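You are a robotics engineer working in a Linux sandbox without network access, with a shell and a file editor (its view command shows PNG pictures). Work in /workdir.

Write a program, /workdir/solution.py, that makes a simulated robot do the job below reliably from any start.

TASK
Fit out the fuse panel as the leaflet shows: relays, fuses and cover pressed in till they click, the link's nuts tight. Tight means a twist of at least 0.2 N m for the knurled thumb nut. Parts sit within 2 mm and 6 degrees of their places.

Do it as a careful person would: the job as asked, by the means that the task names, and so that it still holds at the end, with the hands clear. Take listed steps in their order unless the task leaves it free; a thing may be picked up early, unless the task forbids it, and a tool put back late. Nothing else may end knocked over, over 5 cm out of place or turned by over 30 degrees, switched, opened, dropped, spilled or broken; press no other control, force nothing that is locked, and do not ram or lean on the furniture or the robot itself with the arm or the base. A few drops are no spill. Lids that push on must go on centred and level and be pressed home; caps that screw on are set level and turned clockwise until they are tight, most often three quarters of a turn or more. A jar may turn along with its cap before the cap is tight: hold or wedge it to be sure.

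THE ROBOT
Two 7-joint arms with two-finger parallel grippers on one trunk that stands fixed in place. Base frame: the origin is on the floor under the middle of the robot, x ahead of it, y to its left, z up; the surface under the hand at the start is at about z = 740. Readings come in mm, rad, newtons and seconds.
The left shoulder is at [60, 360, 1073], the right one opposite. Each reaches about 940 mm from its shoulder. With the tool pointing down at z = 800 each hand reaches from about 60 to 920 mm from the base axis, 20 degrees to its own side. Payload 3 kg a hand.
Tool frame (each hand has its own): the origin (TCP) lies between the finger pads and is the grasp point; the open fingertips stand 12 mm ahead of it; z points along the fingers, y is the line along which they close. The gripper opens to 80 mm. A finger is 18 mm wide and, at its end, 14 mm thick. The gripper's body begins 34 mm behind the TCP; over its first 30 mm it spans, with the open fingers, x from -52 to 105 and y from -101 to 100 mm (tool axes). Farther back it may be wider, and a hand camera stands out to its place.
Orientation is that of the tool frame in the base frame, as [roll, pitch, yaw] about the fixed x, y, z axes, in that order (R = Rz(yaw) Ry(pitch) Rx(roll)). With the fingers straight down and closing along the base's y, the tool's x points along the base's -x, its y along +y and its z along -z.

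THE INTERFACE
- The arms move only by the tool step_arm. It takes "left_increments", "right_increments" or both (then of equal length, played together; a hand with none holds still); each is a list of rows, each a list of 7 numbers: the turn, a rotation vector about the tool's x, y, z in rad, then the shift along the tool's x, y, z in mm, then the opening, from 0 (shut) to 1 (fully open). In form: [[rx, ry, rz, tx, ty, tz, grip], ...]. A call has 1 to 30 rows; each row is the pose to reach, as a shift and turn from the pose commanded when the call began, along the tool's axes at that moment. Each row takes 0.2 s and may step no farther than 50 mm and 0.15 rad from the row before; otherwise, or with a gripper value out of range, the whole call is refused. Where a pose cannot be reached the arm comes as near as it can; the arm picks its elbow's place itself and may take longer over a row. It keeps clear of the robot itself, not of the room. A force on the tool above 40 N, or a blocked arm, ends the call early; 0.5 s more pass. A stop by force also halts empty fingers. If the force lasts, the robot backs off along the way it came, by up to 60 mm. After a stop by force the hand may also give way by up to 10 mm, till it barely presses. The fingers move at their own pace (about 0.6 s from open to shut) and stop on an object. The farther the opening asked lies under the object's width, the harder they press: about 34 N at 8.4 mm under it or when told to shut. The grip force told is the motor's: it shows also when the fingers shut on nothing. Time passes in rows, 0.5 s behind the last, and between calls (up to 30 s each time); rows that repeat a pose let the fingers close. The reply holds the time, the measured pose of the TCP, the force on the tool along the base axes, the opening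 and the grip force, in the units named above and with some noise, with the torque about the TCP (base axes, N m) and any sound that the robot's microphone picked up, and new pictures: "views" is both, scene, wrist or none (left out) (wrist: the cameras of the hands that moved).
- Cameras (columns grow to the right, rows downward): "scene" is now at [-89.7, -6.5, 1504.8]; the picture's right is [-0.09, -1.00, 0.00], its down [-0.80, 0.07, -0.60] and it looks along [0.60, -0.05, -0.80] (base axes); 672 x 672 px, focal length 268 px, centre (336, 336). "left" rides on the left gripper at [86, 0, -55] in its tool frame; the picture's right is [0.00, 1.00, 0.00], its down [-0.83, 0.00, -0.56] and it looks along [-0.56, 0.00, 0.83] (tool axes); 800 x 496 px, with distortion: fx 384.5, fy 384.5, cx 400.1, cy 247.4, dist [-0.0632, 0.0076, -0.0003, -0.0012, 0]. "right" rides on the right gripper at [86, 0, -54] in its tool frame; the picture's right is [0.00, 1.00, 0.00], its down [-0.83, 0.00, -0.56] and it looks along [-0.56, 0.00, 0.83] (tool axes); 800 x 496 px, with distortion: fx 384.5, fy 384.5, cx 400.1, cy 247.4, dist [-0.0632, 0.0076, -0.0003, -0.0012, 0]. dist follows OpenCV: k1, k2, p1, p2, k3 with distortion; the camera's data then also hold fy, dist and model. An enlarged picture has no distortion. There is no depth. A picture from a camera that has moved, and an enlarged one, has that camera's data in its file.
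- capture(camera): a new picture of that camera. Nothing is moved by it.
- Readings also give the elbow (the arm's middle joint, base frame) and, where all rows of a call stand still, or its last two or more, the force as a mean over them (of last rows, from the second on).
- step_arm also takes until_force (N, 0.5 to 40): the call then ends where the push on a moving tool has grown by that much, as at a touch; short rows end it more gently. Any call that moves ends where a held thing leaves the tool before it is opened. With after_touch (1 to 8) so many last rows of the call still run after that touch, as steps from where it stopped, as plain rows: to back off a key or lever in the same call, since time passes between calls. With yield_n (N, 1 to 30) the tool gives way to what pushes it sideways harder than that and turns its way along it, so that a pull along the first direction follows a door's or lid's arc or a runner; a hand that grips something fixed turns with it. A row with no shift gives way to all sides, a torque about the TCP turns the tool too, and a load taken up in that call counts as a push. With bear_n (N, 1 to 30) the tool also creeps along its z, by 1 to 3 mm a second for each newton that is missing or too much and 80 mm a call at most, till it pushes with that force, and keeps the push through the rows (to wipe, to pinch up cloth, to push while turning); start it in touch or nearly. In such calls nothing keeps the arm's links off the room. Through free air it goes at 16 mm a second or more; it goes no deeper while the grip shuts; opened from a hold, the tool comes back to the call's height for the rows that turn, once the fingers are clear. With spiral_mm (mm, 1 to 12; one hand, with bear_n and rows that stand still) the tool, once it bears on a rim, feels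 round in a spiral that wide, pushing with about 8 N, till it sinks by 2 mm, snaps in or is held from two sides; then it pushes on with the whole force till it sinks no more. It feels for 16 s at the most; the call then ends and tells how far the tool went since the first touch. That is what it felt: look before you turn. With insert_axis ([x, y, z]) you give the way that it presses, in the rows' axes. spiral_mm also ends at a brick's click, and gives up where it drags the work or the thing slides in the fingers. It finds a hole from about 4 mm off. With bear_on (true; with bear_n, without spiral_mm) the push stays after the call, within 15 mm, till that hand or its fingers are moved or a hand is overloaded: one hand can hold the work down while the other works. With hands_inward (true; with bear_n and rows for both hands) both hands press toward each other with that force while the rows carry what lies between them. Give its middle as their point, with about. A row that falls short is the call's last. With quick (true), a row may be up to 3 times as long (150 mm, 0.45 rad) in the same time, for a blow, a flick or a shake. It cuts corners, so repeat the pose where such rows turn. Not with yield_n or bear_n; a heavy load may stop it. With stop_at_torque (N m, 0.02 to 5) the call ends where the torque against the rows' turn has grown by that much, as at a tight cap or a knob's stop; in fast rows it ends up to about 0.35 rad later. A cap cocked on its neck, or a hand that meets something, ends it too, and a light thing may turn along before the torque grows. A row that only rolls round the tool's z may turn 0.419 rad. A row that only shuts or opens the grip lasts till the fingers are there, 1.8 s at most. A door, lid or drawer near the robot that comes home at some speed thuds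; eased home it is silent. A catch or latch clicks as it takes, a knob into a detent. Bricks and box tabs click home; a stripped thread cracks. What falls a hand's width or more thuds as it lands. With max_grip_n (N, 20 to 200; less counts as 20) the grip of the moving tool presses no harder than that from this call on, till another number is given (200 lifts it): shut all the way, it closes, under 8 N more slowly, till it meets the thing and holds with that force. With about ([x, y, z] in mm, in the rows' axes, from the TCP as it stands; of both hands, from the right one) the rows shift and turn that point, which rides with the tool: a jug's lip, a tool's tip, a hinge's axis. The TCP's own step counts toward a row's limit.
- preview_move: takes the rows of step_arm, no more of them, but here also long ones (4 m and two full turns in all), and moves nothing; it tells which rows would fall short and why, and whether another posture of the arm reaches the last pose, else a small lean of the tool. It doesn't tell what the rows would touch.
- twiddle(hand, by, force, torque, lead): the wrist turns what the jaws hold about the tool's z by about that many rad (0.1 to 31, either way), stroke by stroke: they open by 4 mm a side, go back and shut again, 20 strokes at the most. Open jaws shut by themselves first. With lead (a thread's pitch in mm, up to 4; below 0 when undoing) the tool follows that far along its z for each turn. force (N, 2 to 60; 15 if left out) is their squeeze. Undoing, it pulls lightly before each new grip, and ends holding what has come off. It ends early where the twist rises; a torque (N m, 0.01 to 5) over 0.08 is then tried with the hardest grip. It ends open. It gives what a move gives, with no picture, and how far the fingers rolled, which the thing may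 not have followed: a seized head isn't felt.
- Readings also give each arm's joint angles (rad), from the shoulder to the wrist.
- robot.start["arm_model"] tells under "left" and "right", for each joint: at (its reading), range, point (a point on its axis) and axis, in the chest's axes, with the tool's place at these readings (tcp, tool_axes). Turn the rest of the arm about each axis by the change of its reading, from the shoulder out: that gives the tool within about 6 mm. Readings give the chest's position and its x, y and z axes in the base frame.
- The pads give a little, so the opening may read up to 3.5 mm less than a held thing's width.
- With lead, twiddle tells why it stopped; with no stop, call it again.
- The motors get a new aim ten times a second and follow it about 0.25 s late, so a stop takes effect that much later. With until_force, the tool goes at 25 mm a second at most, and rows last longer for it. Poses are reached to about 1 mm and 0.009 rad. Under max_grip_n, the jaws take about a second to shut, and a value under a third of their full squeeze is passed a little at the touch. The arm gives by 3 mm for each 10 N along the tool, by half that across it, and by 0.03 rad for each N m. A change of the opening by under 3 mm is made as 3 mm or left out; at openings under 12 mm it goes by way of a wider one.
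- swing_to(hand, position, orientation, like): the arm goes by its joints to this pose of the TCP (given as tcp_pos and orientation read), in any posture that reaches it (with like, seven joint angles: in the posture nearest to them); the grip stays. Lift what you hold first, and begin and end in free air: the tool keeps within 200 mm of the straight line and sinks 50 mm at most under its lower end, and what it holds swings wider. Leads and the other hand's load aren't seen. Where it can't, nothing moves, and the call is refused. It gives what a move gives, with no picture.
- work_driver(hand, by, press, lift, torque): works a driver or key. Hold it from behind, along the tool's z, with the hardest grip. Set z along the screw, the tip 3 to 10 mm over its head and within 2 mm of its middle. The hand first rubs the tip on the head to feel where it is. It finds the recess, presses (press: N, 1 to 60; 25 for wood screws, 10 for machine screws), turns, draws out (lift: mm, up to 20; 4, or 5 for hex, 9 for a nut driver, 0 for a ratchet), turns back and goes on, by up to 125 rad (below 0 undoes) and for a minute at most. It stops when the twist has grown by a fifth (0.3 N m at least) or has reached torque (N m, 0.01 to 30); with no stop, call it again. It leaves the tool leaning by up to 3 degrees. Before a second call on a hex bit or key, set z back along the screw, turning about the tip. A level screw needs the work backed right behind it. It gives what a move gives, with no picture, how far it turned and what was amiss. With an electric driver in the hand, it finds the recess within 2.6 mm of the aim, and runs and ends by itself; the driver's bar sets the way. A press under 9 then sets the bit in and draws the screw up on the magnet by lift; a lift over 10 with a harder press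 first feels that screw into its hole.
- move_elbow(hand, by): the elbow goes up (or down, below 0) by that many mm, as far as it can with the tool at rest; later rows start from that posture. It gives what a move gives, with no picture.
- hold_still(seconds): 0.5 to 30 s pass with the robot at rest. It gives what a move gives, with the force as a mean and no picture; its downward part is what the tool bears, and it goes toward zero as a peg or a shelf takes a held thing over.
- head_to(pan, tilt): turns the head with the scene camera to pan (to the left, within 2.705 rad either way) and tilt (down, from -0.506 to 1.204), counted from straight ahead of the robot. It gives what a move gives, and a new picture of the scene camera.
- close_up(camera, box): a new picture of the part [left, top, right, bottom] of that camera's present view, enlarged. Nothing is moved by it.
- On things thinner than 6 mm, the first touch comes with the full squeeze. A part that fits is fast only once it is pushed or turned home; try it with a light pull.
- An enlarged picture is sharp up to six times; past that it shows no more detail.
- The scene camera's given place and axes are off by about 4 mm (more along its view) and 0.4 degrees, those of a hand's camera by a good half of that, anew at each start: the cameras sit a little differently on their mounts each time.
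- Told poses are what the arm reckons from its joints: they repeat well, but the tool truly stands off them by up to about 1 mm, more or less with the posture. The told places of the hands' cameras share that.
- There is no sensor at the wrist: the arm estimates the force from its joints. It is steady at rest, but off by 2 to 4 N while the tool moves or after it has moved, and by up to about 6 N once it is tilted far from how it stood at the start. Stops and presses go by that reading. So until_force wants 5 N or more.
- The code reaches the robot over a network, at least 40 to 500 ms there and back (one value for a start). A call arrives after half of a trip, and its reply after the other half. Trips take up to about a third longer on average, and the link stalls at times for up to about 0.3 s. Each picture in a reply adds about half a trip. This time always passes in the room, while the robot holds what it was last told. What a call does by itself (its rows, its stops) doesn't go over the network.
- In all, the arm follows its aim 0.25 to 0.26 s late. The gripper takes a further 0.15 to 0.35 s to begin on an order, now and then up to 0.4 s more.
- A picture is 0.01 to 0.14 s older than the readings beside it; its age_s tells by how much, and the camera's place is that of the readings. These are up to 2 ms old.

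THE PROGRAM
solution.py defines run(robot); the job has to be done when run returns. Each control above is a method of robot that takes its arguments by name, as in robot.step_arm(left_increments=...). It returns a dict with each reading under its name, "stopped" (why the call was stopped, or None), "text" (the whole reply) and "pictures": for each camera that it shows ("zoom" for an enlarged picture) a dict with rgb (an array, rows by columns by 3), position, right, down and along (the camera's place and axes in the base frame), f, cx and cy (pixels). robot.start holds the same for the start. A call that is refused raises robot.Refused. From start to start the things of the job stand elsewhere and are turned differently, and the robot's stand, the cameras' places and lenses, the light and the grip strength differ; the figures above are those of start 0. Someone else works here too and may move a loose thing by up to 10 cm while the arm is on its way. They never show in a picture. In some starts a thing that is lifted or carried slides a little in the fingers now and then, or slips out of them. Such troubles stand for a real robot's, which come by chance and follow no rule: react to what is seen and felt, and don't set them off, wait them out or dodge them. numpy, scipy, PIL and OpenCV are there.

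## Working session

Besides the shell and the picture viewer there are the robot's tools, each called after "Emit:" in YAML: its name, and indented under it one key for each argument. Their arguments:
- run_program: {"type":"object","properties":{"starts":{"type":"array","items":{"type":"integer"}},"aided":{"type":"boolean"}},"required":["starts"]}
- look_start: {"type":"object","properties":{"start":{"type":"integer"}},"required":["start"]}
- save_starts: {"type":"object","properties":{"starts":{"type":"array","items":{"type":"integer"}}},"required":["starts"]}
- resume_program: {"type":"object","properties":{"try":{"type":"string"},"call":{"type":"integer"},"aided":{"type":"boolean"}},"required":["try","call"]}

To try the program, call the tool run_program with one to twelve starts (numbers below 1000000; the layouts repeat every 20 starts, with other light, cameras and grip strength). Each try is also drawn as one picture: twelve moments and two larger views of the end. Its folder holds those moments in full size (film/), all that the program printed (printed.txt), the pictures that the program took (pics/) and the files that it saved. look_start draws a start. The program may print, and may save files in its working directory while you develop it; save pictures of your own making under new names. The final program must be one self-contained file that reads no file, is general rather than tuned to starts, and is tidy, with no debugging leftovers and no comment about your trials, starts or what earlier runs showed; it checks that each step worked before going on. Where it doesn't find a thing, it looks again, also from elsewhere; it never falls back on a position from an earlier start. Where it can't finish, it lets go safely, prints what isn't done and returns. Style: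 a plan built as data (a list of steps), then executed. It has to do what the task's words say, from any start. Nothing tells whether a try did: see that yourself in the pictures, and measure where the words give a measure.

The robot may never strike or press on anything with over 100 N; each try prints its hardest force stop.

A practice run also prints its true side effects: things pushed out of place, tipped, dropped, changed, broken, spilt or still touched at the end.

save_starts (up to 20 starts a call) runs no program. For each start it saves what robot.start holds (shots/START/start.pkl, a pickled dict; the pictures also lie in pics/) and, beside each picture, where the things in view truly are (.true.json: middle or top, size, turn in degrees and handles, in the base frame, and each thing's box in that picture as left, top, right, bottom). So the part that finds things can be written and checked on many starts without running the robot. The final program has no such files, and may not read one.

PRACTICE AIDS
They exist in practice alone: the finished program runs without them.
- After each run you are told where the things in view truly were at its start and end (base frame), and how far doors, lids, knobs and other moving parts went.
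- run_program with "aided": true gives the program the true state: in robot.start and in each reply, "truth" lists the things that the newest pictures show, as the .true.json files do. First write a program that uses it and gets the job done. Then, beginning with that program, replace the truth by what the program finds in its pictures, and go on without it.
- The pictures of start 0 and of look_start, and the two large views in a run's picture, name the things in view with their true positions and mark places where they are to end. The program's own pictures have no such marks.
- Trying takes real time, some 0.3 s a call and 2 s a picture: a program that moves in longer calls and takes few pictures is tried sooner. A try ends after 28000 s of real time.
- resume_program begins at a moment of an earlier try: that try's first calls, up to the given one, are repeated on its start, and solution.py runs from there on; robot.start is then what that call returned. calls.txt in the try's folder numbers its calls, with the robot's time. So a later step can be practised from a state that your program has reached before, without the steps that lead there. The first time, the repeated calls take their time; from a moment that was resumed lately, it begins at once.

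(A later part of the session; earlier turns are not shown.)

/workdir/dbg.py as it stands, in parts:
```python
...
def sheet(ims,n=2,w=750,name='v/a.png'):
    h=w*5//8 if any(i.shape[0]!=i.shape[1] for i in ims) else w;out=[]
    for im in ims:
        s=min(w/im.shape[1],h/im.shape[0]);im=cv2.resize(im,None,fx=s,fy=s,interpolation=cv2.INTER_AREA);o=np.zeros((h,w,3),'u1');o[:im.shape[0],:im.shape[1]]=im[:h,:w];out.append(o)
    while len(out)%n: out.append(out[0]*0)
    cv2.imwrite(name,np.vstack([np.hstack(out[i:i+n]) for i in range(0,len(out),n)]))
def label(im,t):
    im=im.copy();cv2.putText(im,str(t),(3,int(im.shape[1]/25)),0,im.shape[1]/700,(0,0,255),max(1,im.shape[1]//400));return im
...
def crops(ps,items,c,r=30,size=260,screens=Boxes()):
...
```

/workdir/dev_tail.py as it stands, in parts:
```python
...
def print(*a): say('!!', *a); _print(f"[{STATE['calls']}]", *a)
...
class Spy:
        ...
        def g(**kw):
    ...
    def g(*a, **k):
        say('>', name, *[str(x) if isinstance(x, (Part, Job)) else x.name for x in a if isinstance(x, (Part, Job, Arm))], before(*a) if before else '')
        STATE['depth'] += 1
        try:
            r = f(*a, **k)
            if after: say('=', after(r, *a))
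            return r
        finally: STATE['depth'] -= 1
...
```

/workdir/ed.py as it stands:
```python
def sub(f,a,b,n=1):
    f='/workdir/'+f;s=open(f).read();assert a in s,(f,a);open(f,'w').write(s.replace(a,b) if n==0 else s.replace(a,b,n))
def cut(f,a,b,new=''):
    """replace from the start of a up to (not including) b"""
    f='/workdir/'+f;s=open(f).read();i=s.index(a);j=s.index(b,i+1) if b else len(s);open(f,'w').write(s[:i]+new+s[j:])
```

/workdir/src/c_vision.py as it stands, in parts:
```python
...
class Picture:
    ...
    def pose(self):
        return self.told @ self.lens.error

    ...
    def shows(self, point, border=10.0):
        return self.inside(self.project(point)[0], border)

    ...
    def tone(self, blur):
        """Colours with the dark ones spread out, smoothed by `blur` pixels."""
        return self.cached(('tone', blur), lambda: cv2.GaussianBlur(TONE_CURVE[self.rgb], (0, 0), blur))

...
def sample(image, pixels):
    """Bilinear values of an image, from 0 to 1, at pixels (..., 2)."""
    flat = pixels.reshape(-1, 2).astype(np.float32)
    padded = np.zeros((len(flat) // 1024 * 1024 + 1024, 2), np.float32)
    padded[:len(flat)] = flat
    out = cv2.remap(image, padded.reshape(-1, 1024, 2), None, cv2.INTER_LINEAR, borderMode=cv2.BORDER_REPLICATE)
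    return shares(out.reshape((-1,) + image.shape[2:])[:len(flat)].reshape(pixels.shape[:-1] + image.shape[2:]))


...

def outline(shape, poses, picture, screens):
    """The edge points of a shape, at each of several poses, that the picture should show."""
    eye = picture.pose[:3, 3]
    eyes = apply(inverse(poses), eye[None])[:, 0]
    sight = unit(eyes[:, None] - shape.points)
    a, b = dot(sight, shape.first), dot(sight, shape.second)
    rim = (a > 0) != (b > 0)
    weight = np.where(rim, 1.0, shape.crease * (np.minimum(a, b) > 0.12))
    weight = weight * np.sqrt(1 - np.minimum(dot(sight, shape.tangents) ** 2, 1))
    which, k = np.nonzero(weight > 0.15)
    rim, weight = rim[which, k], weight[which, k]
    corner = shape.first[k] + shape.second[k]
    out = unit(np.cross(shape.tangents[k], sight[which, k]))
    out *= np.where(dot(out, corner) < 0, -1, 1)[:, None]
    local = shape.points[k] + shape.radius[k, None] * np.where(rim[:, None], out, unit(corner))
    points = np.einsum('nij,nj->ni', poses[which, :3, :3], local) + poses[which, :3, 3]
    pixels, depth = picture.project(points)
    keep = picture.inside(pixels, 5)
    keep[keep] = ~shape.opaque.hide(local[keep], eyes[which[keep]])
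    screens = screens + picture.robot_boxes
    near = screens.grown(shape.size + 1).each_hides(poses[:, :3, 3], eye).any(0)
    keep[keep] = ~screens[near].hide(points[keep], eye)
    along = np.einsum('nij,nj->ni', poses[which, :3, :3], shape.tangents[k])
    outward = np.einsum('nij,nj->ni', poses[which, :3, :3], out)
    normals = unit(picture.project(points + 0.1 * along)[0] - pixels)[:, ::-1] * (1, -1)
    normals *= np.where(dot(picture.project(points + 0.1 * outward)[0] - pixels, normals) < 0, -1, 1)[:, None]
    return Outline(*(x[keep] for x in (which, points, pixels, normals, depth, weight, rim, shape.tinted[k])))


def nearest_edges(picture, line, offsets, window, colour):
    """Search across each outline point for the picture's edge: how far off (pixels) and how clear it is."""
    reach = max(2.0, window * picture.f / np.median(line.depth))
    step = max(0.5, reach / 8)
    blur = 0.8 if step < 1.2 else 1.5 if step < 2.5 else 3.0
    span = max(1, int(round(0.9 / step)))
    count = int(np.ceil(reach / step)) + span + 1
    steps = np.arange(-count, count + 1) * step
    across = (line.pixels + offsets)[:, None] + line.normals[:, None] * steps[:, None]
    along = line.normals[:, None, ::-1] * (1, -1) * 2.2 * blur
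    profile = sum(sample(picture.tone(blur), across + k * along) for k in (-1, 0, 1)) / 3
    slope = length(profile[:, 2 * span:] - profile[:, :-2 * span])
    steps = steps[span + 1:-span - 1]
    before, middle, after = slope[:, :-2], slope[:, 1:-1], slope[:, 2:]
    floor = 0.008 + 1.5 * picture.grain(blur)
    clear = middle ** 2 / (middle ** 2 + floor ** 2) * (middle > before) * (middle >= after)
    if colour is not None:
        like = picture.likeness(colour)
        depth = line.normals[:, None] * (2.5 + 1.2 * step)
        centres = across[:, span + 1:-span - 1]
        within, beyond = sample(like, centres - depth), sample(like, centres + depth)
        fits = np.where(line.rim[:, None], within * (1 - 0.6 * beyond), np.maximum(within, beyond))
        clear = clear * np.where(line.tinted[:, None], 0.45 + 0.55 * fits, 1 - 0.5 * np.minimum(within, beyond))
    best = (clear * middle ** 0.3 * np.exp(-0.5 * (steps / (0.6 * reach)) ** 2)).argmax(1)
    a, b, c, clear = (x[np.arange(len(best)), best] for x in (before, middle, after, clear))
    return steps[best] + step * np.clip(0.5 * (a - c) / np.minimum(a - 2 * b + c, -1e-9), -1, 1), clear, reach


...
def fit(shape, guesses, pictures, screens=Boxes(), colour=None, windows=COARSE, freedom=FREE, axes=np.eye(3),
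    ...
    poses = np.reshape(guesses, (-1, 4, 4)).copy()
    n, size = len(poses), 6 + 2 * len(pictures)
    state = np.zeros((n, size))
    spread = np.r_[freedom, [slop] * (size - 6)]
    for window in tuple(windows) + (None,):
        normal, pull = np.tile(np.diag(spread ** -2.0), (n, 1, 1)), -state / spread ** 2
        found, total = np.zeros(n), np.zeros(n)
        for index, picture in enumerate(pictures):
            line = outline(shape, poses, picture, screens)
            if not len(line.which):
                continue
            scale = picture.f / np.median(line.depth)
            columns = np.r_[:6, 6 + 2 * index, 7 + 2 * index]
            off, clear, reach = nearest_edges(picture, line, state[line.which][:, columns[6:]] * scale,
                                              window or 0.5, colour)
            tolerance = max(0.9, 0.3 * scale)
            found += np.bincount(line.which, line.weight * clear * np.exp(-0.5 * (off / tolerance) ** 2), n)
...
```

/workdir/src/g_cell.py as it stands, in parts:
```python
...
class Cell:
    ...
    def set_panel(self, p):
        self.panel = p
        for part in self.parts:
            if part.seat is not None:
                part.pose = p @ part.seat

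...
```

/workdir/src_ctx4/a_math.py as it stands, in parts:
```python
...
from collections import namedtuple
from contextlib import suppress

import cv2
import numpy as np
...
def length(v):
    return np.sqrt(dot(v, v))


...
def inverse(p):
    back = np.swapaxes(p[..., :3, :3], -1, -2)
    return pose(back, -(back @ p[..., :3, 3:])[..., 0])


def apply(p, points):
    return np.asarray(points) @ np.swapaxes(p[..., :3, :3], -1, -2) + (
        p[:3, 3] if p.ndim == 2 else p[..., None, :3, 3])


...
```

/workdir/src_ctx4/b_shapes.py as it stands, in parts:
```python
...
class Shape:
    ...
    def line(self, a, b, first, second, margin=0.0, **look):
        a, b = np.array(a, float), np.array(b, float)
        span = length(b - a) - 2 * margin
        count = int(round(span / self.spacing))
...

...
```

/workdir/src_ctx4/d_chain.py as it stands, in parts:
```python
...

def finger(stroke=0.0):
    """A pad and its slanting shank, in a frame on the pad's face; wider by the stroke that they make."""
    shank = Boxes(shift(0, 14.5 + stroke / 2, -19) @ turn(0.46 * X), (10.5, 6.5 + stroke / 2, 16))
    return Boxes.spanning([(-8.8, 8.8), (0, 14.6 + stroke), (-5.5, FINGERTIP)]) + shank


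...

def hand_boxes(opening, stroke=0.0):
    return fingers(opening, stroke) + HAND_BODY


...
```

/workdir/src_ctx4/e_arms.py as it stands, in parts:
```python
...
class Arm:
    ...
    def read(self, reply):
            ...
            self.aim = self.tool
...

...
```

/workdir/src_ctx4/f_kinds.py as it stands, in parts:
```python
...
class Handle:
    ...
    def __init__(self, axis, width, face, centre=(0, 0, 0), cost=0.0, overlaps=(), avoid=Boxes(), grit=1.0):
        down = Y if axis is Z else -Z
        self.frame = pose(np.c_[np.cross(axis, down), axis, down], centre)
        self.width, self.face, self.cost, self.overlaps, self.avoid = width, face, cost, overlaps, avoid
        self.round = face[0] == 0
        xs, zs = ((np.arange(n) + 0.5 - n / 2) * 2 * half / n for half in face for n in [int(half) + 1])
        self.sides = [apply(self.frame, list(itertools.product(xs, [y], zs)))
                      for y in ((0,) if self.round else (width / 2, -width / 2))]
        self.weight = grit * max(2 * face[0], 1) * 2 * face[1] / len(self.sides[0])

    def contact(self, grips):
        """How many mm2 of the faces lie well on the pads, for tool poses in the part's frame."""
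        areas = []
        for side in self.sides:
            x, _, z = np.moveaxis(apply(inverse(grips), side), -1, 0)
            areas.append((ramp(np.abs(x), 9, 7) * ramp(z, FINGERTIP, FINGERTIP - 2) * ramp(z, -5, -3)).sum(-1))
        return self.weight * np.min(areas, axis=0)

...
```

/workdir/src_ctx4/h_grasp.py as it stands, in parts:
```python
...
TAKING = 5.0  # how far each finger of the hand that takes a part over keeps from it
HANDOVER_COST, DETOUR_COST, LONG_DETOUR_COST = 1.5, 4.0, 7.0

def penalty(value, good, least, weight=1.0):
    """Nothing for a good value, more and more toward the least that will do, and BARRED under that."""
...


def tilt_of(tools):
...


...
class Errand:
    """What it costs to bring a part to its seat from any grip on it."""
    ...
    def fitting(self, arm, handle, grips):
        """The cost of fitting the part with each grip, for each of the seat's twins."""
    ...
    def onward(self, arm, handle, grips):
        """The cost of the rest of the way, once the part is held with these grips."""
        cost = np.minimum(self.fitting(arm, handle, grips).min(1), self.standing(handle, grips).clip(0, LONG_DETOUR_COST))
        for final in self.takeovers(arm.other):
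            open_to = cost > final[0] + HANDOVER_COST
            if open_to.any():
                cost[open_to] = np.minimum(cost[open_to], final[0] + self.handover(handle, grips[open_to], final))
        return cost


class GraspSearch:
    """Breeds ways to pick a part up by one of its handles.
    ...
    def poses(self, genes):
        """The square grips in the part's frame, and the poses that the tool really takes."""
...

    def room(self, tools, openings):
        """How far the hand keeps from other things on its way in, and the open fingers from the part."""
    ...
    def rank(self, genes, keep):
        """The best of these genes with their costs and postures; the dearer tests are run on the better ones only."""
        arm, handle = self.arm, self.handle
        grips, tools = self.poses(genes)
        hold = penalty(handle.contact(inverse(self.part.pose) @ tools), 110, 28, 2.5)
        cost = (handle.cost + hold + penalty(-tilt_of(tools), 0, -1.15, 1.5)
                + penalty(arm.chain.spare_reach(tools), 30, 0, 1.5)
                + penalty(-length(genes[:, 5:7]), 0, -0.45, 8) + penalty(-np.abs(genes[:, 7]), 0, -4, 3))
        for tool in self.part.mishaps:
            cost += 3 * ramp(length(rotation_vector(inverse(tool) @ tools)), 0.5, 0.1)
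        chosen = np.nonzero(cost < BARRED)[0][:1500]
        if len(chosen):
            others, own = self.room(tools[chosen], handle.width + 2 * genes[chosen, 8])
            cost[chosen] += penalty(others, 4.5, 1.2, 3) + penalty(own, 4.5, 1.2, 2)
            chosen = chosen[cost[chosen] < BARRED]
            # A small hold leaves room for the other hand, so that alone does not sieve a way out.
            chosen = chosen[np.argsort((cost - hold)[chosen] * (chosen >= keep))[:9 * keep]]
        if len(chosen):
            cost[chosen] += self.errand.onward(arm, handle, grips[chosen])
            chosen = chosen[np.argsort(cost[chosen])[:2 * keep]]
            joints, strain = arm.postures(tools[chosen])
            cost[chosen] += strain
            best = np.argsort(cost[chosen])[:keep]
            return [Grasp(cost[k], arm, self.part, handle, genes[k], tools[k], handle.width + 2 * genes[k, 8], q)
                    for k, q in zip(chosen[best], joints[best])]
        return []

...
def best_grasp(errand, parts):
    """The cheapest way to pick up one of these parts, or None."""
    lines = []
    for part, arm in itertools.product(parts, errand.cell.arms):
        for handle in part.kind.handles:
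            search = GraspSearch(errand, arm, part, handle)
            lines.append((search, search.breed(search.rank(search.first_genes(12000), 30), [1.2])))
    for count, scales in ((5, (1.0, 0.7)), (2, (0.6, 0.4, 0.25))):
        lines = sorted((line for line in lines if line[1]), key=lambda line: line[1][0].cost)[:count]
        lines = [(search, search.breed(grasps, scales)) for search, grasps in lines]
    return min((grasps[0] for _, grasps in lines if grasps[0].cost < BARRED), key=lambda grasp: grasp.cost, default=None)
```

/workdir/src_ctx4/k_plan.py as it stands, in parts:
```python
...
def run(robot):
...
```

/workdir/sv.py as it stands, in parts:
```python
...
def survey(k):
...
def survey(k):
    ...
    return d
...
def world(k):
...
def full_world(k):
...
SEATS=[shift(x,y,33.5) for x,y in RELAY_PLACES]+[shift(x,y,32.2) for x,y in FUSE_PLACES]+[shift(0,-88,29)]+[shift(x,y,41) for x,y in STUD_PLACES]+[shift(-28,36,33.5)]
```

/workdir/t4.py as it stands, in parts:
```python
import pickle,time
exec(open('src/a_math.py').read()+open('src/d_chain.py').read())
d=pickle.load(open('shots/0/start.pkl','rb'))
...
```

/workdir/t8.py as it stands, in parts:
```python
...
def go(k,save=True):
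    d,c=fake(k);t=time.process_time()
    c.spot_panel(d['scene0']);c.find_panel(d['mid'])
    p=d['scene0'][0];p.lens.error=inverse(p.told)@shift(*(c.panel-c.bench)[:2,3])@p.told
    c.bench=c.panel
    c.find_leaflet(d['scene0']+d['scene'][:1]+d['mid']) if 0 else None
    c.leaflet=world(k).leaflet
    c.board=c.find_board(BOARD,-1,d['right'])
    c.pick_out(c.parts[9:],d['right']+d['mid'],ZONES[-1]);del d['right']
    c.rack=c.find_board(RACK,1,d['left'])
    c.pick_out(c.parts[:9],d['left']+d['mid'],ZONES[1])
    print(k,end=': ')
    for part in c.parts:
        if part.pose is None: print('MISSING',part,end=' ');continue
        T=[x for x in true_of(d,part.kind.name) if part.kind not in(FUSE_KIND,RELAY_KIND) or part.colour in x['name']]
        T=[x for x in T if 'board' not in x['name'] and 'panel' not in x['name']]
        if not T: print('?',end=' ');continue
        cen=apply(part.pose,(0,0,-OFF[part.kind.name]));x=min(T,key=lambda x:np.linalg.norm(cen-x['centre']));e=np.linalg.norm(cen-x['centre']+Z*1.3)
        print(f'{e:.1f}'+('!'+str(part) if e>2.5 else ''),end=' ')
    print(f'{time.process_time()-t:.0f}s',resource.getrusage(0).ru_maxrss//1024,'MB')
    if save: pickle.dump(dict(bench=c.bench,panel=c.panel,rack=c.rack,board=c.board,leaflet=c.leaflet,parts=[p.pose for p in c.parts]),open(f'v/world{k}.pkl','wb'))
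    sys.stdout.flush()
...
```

```bash
cd /workdir && python3 - <<'E'
from ed import *
sub('src/c_vision.py','def outline(shape, poses, picture, screens):\n    """The edge points of a shape, at each of several poses, that the picture should show."""','def outline(shape, poses, picture, screens, every=1):\n    """The edge points of a shape (or every so many), at each of several poses, that the picture should show."""')
sub('src/c_vision.py','which, k = np.nonzero(weight > 0.15)','which, k = np.nonzero((weight > 0.15) & (np.arange(len(shape.points)) % every == 0))')
sub('src/c_vision.py','line = outline(shape, poses, picture, screens)','line = outline(shape, poses, picture, screens, 2 if (window or 0) >= 3 and n > 8 else 1)')
sub('src/c_vision.py','''    profile = sum(sample(picture.tone(blur), across + k * along) for k in (-1, 0, 1)) / 3''','''    abreast = (-0.5, 0.5) if window >= 3 else (-1, 0, 1)
    profile = sum(sample(picture.tone(blur), across + k * along) for k in abreast) / len(abreast)''')
sub('src/c_vision.py','''    across = (line.pixels + offsets)[:, None] + line.normals[:, None] * steps[:, None]
    along = line.normals[:, None, ::-1] * (1, -1) * 2.2 * blur''','''    normals = line.normals.astype(np.float32)[:, None]
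    across = np.float32(line.pixels + offsets)[:, None] + normals * np.float32(steps)[:, None]
    along = normals[..., ::-1] * np.float32([2.2 * blur, -2.2 * blur])''')
sub('src/c_vision.py','depth = line.normals[:, None] * (2.5 + 1.2 * step)','depth = normals * np.float32(2.5 + 1.2 * step)')
sub('src/c_vision.py','flat = pixels.reshape(-1, 2).astype(np.float32)','flat = pixels.reshape(-1, 2)')
E
cat > t9.py <<'E'
exec(open('sv.py').read())
import resource
def go(k,only=None):
    c=full_world(k);t=time.process_time();out=[]
    for i,(part,seat) in enumerate(zip(c.parts,SEATS)):
        if part.pose is None: out.append('lost');continue
        if only is None or i in only:
          e=Errand(c,part.kind,seat);g=best_grasp(e,[part])
          if g is None: out.append(f'NONE({i}:{part})')
          else:
            s=GraspSearch(e,g.arm,part,g.handle);gr,_=s.poses(g.genes[None]);on=e.onward(g.arm,g.handle,gr)[0];di=e.fitting(g.arm,g.handle,gr).min()
            o,w=s.room(g.tool[None],np.array([g.opening]))
            out.append(f"{i}:{g.arm.name[0]}{part.kind.handles.index(g.handle)}{'D' if di==on else 'H' if on<DETOUR_COST else 'x' if on<LONG_DETOUR_COST else 'XX'}{on:.1f}+{g.cost-on:.1f}"+(f"[gap{o[0]:.1f}/{w[0]:.1f} a{g.handle.contact(inverse(part.pose)@g.tool):.0f} t{tilt_of(g.tool):.1f} l{length(g.genes[5:7]):.2f}]" if g.cost-on>3 else ''))
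        part.seat=seat;c.set_panel(c.panel)
    print(k,*out,f'{time.process_time()-t:.0f}s',resource.getrusage(0).ru_maxrss//1024,'MB');sys.stdout.flush()
if sys.argv[1]=='p':
    import cProfile,pstats
    cProfile.run('go(8)','/tmp/prof9');pstats.Stats('/tmp/prof9').sort_stats('cumtime').print_stats(30)
else:
    for k in map(int,sys.argv[1:]): go(k)
E
export OMP_NUM_THREADS=1 OPENBLAS_NUM_THREADS=1; (python3 t8.py p 2>&1 | cut -c1-130 | grep -v "^$" | head -14 > /tmp/a8) & python3 t9.py p 2>&1 | cut -c1-230 | grep -v "^$" | sed 's/  */ /g'; wait; cat /tmp/a8
```

```text
8 0:l0H1.5+0.0 1:l0H1.5+0.2 2:l0H1.5+0.0 3:l2H1.9+2.5 4:l0H2.3+1.1 5:r0D0.0+0.0 6:r0H2.2+1.0 7:r2H1.9+2.6 8:l0H3.1+0.6 9:r0D0.1+0.3 10:r0D0.0+0.1 11:r0D0.0+0.1 12:r0D0.0+0.1 40s 1171 MB
Fri Dec 25 21:00:58 2026 /tmp/prof9
 6279009 function calls (6264536 primitive calls) in 40.260 seconds
 Ordered by: cumulative time
 List reduced from 292 to 30 due to restriction <30>
 ncalls tottime percall cumtime percall filename:lineno(function)
 1 0.000 0.000 40.262 40.262 {built-in method builtins.exec}
 1 0.000 0.000 40.262 40.262 <string>:1(<module>)
 1 0.002 0.002 40.262 40.262 /workdir/t9.py:3(go)
 13 0.003 0.000 39.052 3.004 <string>:1892(best_grasp)
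 255 0.142 0.001 38.747 0.152 <string>:1858(rank)
 137 0.006 0.000 16.962 0.124 <string>:1885(breed)
 7057 8.515 0.001 15.173 0.002 <string>:169(gaps)
 526 1.168 0.002 13.044 0.025 <string>:1240(contact)
 224 0.097 0.000 12.391 0.055 <string>:1801(onward)
 4402 0.151 0.000 10.549 0.002 <string>:1777(handover)
 2140 8.269 0.004 8.275 0.004 <string>:64(apply)
 255 0.067 0.000 7.073 0.028 <string>:1849(room)
 247 0.013 0.000 6.052 0.025 <string>:1087(postures)
 247 0.033 0.000 5.631 0.023 <string>:928(postures)
 247 1.147 0.005 5.463 0.022 <string>:897(solve)
 7887 2.180 0.000 3.305 0.000 <string>:403(ramp)
 9133 0.013 0.000 2.630 0.000 <string>:844(hand_boxes)
 40939 2.319 0.000 2.319 0.000 {built-in method numpy._core._multiarray_umath.c_einsum}
 9133 0.030 0.000 2.310 0.000 <string>:839(fingers)
 2282 0.487 0.000 2.103 0.001 <string>:69(rotation_vector)
 22899 1.133 0.000 2.090 0.000 <string>:59(inverse)
 78775 1.176 0.000 1.791 0.000 <string>:37(pose)
 7408 1.492 0.000 1.752 0.000 <string>:144(local)
 19768 0.239 0.000 1.708 0.000 <string>:25(length)
 271 0.018 0.000 1.666 0.006 <string>:1738(fitting)
 9388 0.091 0.000 1.623 0.000 <string>:833(finger)
 19768 0.081 0.000 1.469 0.000 <string>:21(dot)
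8: 1.7 1.0 2.1 1.5 0.6 0.7 1.4 1.2 1.4 0.8 1.1 1.2 0.7 49s 265 MB
Fri Dec 25 21:01:07 2026    /tmp/prof
         5609415 function calls (5597271 primitive calls) in 49.684 seconds
   Ordered by: internal time
   List reduced from 449 to 16 due to restriction <16>
   ncalls  tottime  percall  cumtime  percall filename:lineno(function)
     1963    8.277    0.004   22.841    0.012 <string>:536(nearest_edges)
     9855    7.541    0.001    7.541    0.001 {remap}
     1963    4.631    0.002   15.685    0.008 <string>:507(outline)
    48414    3.397    0.000    3.397    0.000 {built-in method numpy._core._multiarray_umath.c_einsum}
     7120    2.926    0.000   10.698    0.002 <string>:548(<genexpr>)
       65    2.532    0.039   44.080    0.678 <string>:580(fit)
     5941    2.450    0.000    5.947    0.001 <string>:160(each_hides)
      884    2.050    0.002    2.050    0.002 {filter2D}
```

```bash
cd /workdir && python3 - <<'E'
from ed import *
sub('src/a_math.py','from contextlib import suppress\n','from contextlib import suppress\nfrom functools import lru_cache\n')
sub('src/d_chain.py','def finger(stroke','@lru_cache\ndef finger(stroke')
sub('src/d_chain.py','def hand_boxes(','@lru_cache\ndef hand_boxes(')
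sub('src/f_kinds.py','for n in [int(half) + 1])','for n in [int(min(half, 7 + half / 3)) + 1])')
sub('src/f_kinds.py','''        areas = []
        for side in self.sides:
            x, _, z = np.moveaxis(apply(inverse(grips), side), -1, 0)
''','''        areas, back = [], inverse(grips).astype(np.float32)
        for side in self.sides:
            x, z = (back[..., k, :3] @ side.T + back[..., k, 3:] for k in (0, 2))
''')
sub('src/f_kinds.py','self.sides = [apply(self.frame, list(itertools.product(xs, [y], zs)))','self.sides = [np.float32(apply(self.frame, list(itertools.product(xs, [y], zs))))')
sub('src/h_grasp.py','''        grips, tools = self.poses(genes)
        hold =''','''        genes = genes[tilt_of(self.poses(genes)[1]) < STEEPEST]
        grips, tools = self.poses(genes)
        hold =''')
sub('src/h_grasp.py','penalty(-tilt_of(tools), 0, -1.15, 1.5)','penalty(-tilt_of(tools), 0, -STEEPEST, 1.5)')
sub('src/h_grasp.py','HANDOVER_COST, DETOUR','STEEPEST = 1.15  # how far the hand may lean at a pick\nHANDOVER_COST, DETOUR')
sub('src/h_grasp.py','''            open_to = cost > final[0] + HANDOVER_COST
''','''            open_to = (cost > final[0] + HANDOVER_COST) & (grips[:, :3, 2] @ final[2][:3, 2] < 0.6)
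''')
sub('src/h_grasp.py','''    for part, arm in itertools.product(parts, errand.cell.arms):
        for handle in part.kind.handles:
            search = GraspSearch(errand, arm, part, handle)
''','''    for handle, part, arm in itertools.product(errand.kind.handles, parts, errand.cell.arms):
        least = handle.cost + (handle.cost if handle.overlaps else HANDOVER_COST)
        if not any(grasps and grasps[0].cost < least + 0.3 for _, grasps in lines):
            search = GraspSearch(errand, arm, part, handle)
''')
E
export OMP_NUM_THREADS=1 OPENBLAS_NUM_THREADS=1; (python3 t9.py 0 1 2 3 4 5 6 7 8 9 > /tmp/a9 2>&1) & python3 t9.py 10 11 12 13 14 15 16 17 18 19 > /tmp/b9 2>&1; wait; cat /tmp/a9 /tmp/b9 | python3 -c "
import sys,re
for l in sys.stdin:
    t=re.findall(r'NONE\(.*?\)|\d+:\S+?\+[\d.]+(?:\[.*?\])?|lost',l)
    keep=[x for x in t if x.startswith(('NONE','lost')) or '[' in x or 'x' in x or 'X' in x]
    print(l.split()[0],*keep,*l.split()[-3:])"
```

```text
0 NONE(6:yellow fuse) 8:l0XX7.0+0.0 13s 187 MB
1 NONE(6:yellow fuse) 13s 187 MB
2 13s 193 MB
3 2:l2XX7.0+1.6 10:r0x5.1+0.7 11:r0x4.9+0.4 18s 193 MB
4 1:l2XX7.0+1.6 lost 17s 193 MB
5 NONE(3:green fuse) NONE(4:yellow fuse) 8:l2H1.9+3.5[gap3.0/5.0 a58 t0.2 l0.00] 10s 200 MB
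6 10:r0x5.6+0.2 11:r0x5.9+0.4 16s 200 MB
7 0:l0H1.8+3.6[gap4.6/5.0 a104 t0.3 l0.24] 15s 208 MB
8 18s 210 MB
9 3:l2H1.9+5.2[gap1.7/4.2 a47 t0.1 l0.00] 11:r0x5.8+0.3 14s 210 MB
10 1:l0x4.9+1.9 2:l2XX7.0+1.9 15s 168 MB
11 3:l2H1.9+4.4[gap2.9/1.8 a62 t0.0 l0.00] NONE(8:green fuse) 14s 178 MB
12 2:l0XX7.0+1.7 NONE(4:yellow fuse) NONE(6:yellow fuse) 10:l1H1.7+4.0[gap5.0/4.1 a71 t0.9 l0.00] 15s 193 MB
13 1:l0x4.8+2.9 16s 198 MB
14 16s 202 MB
15 NONE(0:black relay) 2:l2x4.5+4.8[gap5.0/5.0 a39 t0.6 l0.02] 4:l0XX7.0+0.6 6:l0XX7.0+0.0 7:l2H2.1+5.2[gap3.3/4.7 a42 t0.0 l0.20] 11:r1x5.7+0.9 14s 202 MB
16 NONE(6:yellow fuse) 8:l0XX7.0+6.1[gap2.1/2.7 a29 t0.6 l0.15] 12s 208 MB
17 4:r2H1.9+3.5[gap3.0/4.0 a56 t0.0 l0.08] 17s 208 MB
18 14s 208 MB
19 1:l0x4.9+1.2 2:r0x4.7+1.7 12:r1x4.0+2.4 14s 208 MB
```

```bash
cd /workdir && cat > t10.py <<'E'
exec(open('sv.py').read())
ims=[]
for a in sys.argv[1:]:
    k,i=map(int,a.split(':'));d=survey(k);c=world(k);part=c.parts[i]
    ps=[p for p in d['left' if i<9 else 'right']+d['mid'] if p.shows(part.pose[:3,3],60)]
    ps=sorted(ps,key=lambda p:length(p.pose[:3,3]-part.pose[:3,3]))[:2]
    ims+=[label(x,a) for x in crops(ps,[(part.kind.shape,part.pose)],part.pose[:3,3],55,250)]
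    print(a,apply(inverse(c.rack if i<9 else c.board),part.pose[:3,3]),'up',part.pose[2,:3],'xy',part.pose[:2,3])
sheet(ims,6,250)
E
export OMP_NUM_THREADS=1 OPENBLAS_NUM_THREADS=1; python3 t10.py 0:6 1:6 5:3 5:4 11:8 12:4 12:6 15:0 16:6 16:8 9:3 15:7
```

```text
0:6 [ 42.81 -28.76  10.48] up [ 0.  1. -0.] xy [653.3  124.39]
1:6 [-83.39  24.54  10.53] up [ 0. -1. -0.] xy [561.55 193.64]
5:3 [ 10.35 -95.12   6.16] up [-0.01 -1.   -0.09] xy [721.07  57.32]
5:4 [ -6.69 -27.19  10.54] up [ 0.01 -1.   -0.  ] xy [704.07 125.26]
11:8 [ 49.97 -21.09  10.7 ] up [-0.01 -1.   -0.01] xy [660.28 132.77]
12:4 [-85.12 -28.6   10.68] up [ 0.01 -1.   -0.01] xy [604.78 132.06]
12:6 [-62.93  74.04  10.39] up [ 0.  1. -0.] xy [640.39 230.84]
15:0 [125.74 -66.71  12.4 ] up [-1. -0.  0.] xy [885.03  81.95]
16:6 [ 54.55 -32.74  10.54] up [ 0.  1. -0.] xy [614.24 120.65]
16:8 [ -0.86 -89.34   9.85] up [ 0.25 -0.96  0.14] xy [558.84  64.04]
9:3 [-123.31  -49.65    5.72] up [-0.01  1.   -0.09] xy [586.77 103.24]
15:7 [-98.07   7.18  10.63] up [-0.01  1.   -0.01] xy [660.73 154.34]
```

View /workdir/v/a.png

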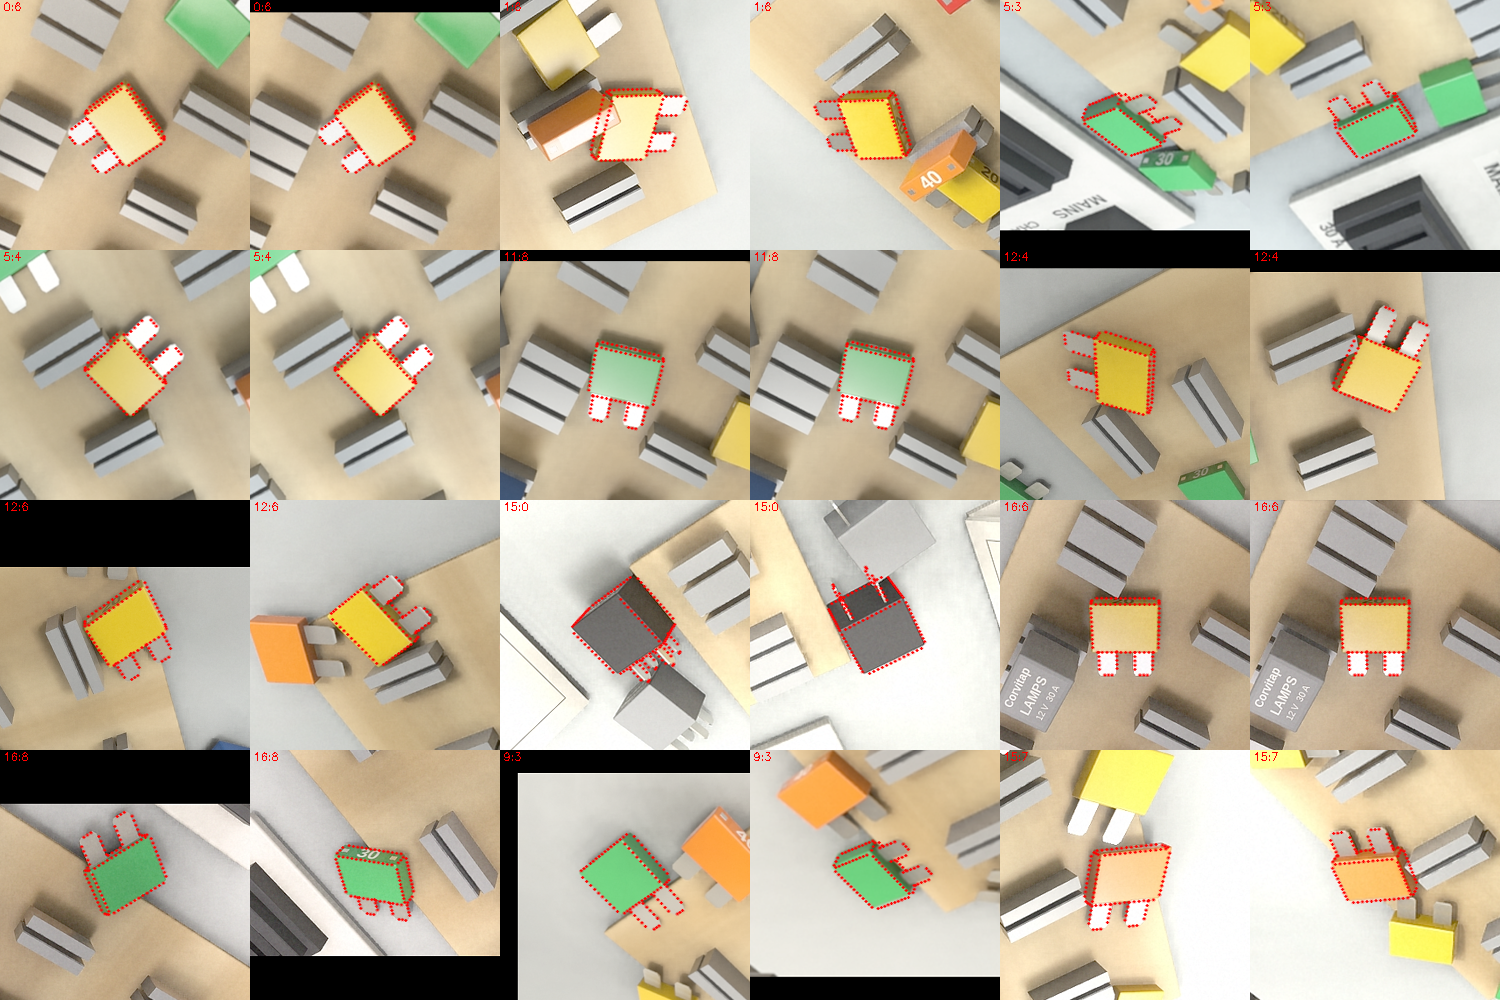

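```bash
cd /workdir && grep -h "twiddle" runs/007_start0/printed.txt runs/018_start8/log.txt 2>/dev/null | cut -c1-330 | head -12; grep -h "twist\|rolled" runs/007_start0/printed.txt | cut -c1-300 | head; grep -h "bear_n': \(22\|30\)" runs/017_start0/log.txt runs/018_start8/log.txt | awk '{$2="";$1=$1};1' | cut -c1-120 | head -24
```

```text
twiddle right t 196.6 [ 659.9 -178.   792.7] F [-2.1  0.6  0.3] M [0.0, -0.15, -0.02] gap 38.8 0.0 ['fingers rolled: 17.628', 'strokes: 7']
twiddle right t 258.8 [ 659.4 -178.1  791.6] F [ 1.4 -1.6  2.2] M [0.23, 0.19, -0.04] gap 39.0 0.1 ['fingers rolled: 15.708', 'strokes: 6']
twiddle right t 302.6 [ 658.5 -179.   792.2] F [-0.5 -0.6  2. ] M [0.1, -0.03, 0.01] gap 39.2 0.0 ['fingers rolled: 4.084', 'strokes: 5', 'stopped: the twist at the wrist rose to the torque asked for']
twiddle right t 384.9 [ 598.8 -178.4  794.4] F [ 0.  -1.1  0.9] M [0.29, 0.0, -0.08] gap 39.0 0.0 ['fingers rolled: 17.802', 'strokes: 7']
twiddle right t 446.8 [ 598.1 -178.4  792.9] F [-0.5  0.7  1.6] M [0.03, -0.04, -0.03] gap 39.5 0.0 ['fingers rolled: 15.708', 'strokes: 6']
twiddle right t 507.8 [ 597.9 -178.   793.1] F [0.7 0.8 1.9] M [-0.06, -0.03, -0.02] gap 38.2 0.1 ['fingers rolled: 9.442', 'strokes: 7']
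1574  2979      . twiddle right {} [ 609.3 -178.   790.9] F [-1.4 -0.1  1. ] gap 39.0 fingers rolled: 17.977 strokes: 7
1575  3043      . twiddle right {} [ 609.3 -177.2  790.9] F [-2.2  0.6  0.9] gap 38.9 fingers rolled: 15.708 strokes: 6
1576  3083      . twiddle right {} [ 609.4 -178.5  790.7] F [-2.3  1.9  0.8] gap 38.7 fingers rolled: 4.8 strokes: 4 stopped: the twist at the wrist rose to the torque asked for
1624  3246      . twiddle right {} [ 548.2 -176.9  790.3] F [-2.9  2.4  0.3] gap 38.9 fingers rolled: 17.279 strokes: 7
1625  3310      . twiddle right {} [ 547.6 -177.3  789.3] F [-3.1  1.5  1.7] gap 39.0 fingers rolled: 15.708 strokes: 6
1626  3371      . twiddle right {} [ 547.8 -175.9  790.3] F [-2.   1.7  1.1] gap 38.9 fingers rolled: 7.243 strokes: 7 stopped: the twist at the wrist rose to the torque asked for
twiddle right t 196.6 [ 659.9 -178.   792.7] F [-2.1  0.6  0.3] M [0.0, -0.15, -0.02] gap 38.8 0.0 ['fingers rolled: 17.628', 'strokes: 7']
fingers rolled: 17.628
twiddle right t 258.8 [ 659.4 -178.1  791.6] F [ 1.4 -1.6  2.2] M [0.23, 0.19, -0.04] gap 39.0 0.1 ['fingers rolled: 15.708', 'strokes: 6']
fingers rolled: 15.708
twiddle right t 302.6 [ 658.5 -179.   792.2] F [-0.5 -0.6  2. ] M [0.1, -0.03, 0.01] gap 39.2 0.0 ['fingers rolled: 4.084', 'strokes: 5', 'stopped: the twist at the wrist rose to the torque asked for']
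fingers rolled: 4.084
stopped: the twist at the wrist rose to the torque asked for
twiddle right t 384.9 [ 598.8 -178.4  794.4] F [ 0.  -1.1  0.9] M [0.29, 0.0, -0.08] gap 39.0 0.0 ['fingers rolled: 17.802', 'strokes: 7']
fingers rolled: 17.802
twiddle right t 446.8 [ 598.1 -178.4  792.9] F [-0.5  0.7  1.6] M [0.03, -0.04, -0.03] gap 39.5 0.0 ['fingers rolled: 15.708', 'strokes: 6']
405  . step_arm left {'bear_n': 30} [602. 6.9 785.1] F [ 1.3 1.4 28.9] gap 28.2 heard: snap
417  . step_arm left {'bear_n': 30} [601.6 6.5 795.4] F [ 0.9 2.1 29.6] gap 0.0
418  . step_arm left {'bear_n': 30} [601.6 6.5 795.3] F [ 0.1 2.6 31.7] gap 0.0
454  . step_arm left {'bear_n': 30} [602. -45.2 779.8] F [ 0. 2.7 29.4] gap 28.5 heard: snap
1032  . step_arm left {'bear_n': 22} [551. 5.3 786.5] F [-0.9 1.3 21.9] gap 28.2 heard: snap
1148  . step_arm right {'bear_n': 22} [553. -38.7 789.8] F [-2.4 -0.4 20.2] gap 28.2
1149  . step_arm right {'bear_n': 30} [552. -38.3 784.1] F [-1.3 -0.8 29.5] gap 28.2 heard: snap
1244  . step_arm right {'bear_n': 22} [553.1 -18.4 790.6] F [-2.4 0.3 23.6] gap 28.2
1245  . step_arm right {'bear_n': 30} [551.7 -17.9 785.4] F [-3.5 2.3 29.5] gap 28.2 heard: snap
1365  . step_arm left {'bear_n': 22} [550.9 -66.4 786.3] F [-1.3 1.8 19.8] gap 28.2 heard: snap
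1430  . step_arm right {'bear_n': 22} [553. -90.9 790.7] F [-2.4 0.6 23. ] gap 28.2
1431  . step_arm right {'bear_n': 30} [551.9 -90.5 785.9] F [-2.4 3.4 27.3] gap 28.2 heard: snap
1472  . step_arm right {'bear_n': 22} [ 553.1 -115.6 786.6] F [-2.8 0.4 20.9] gap 28.5
1473  . step_arm right {'bear_n': 30} [ 551.6 -115.8 782.3] F [-4. 3.5 31.3] gap 28.5 heard: snap
1658  . step_arm right {'bear_n': 22} [550.8 -44.7 786.3] F [-4.7 1.5 22.1] gap 43.0 heard: snap
```

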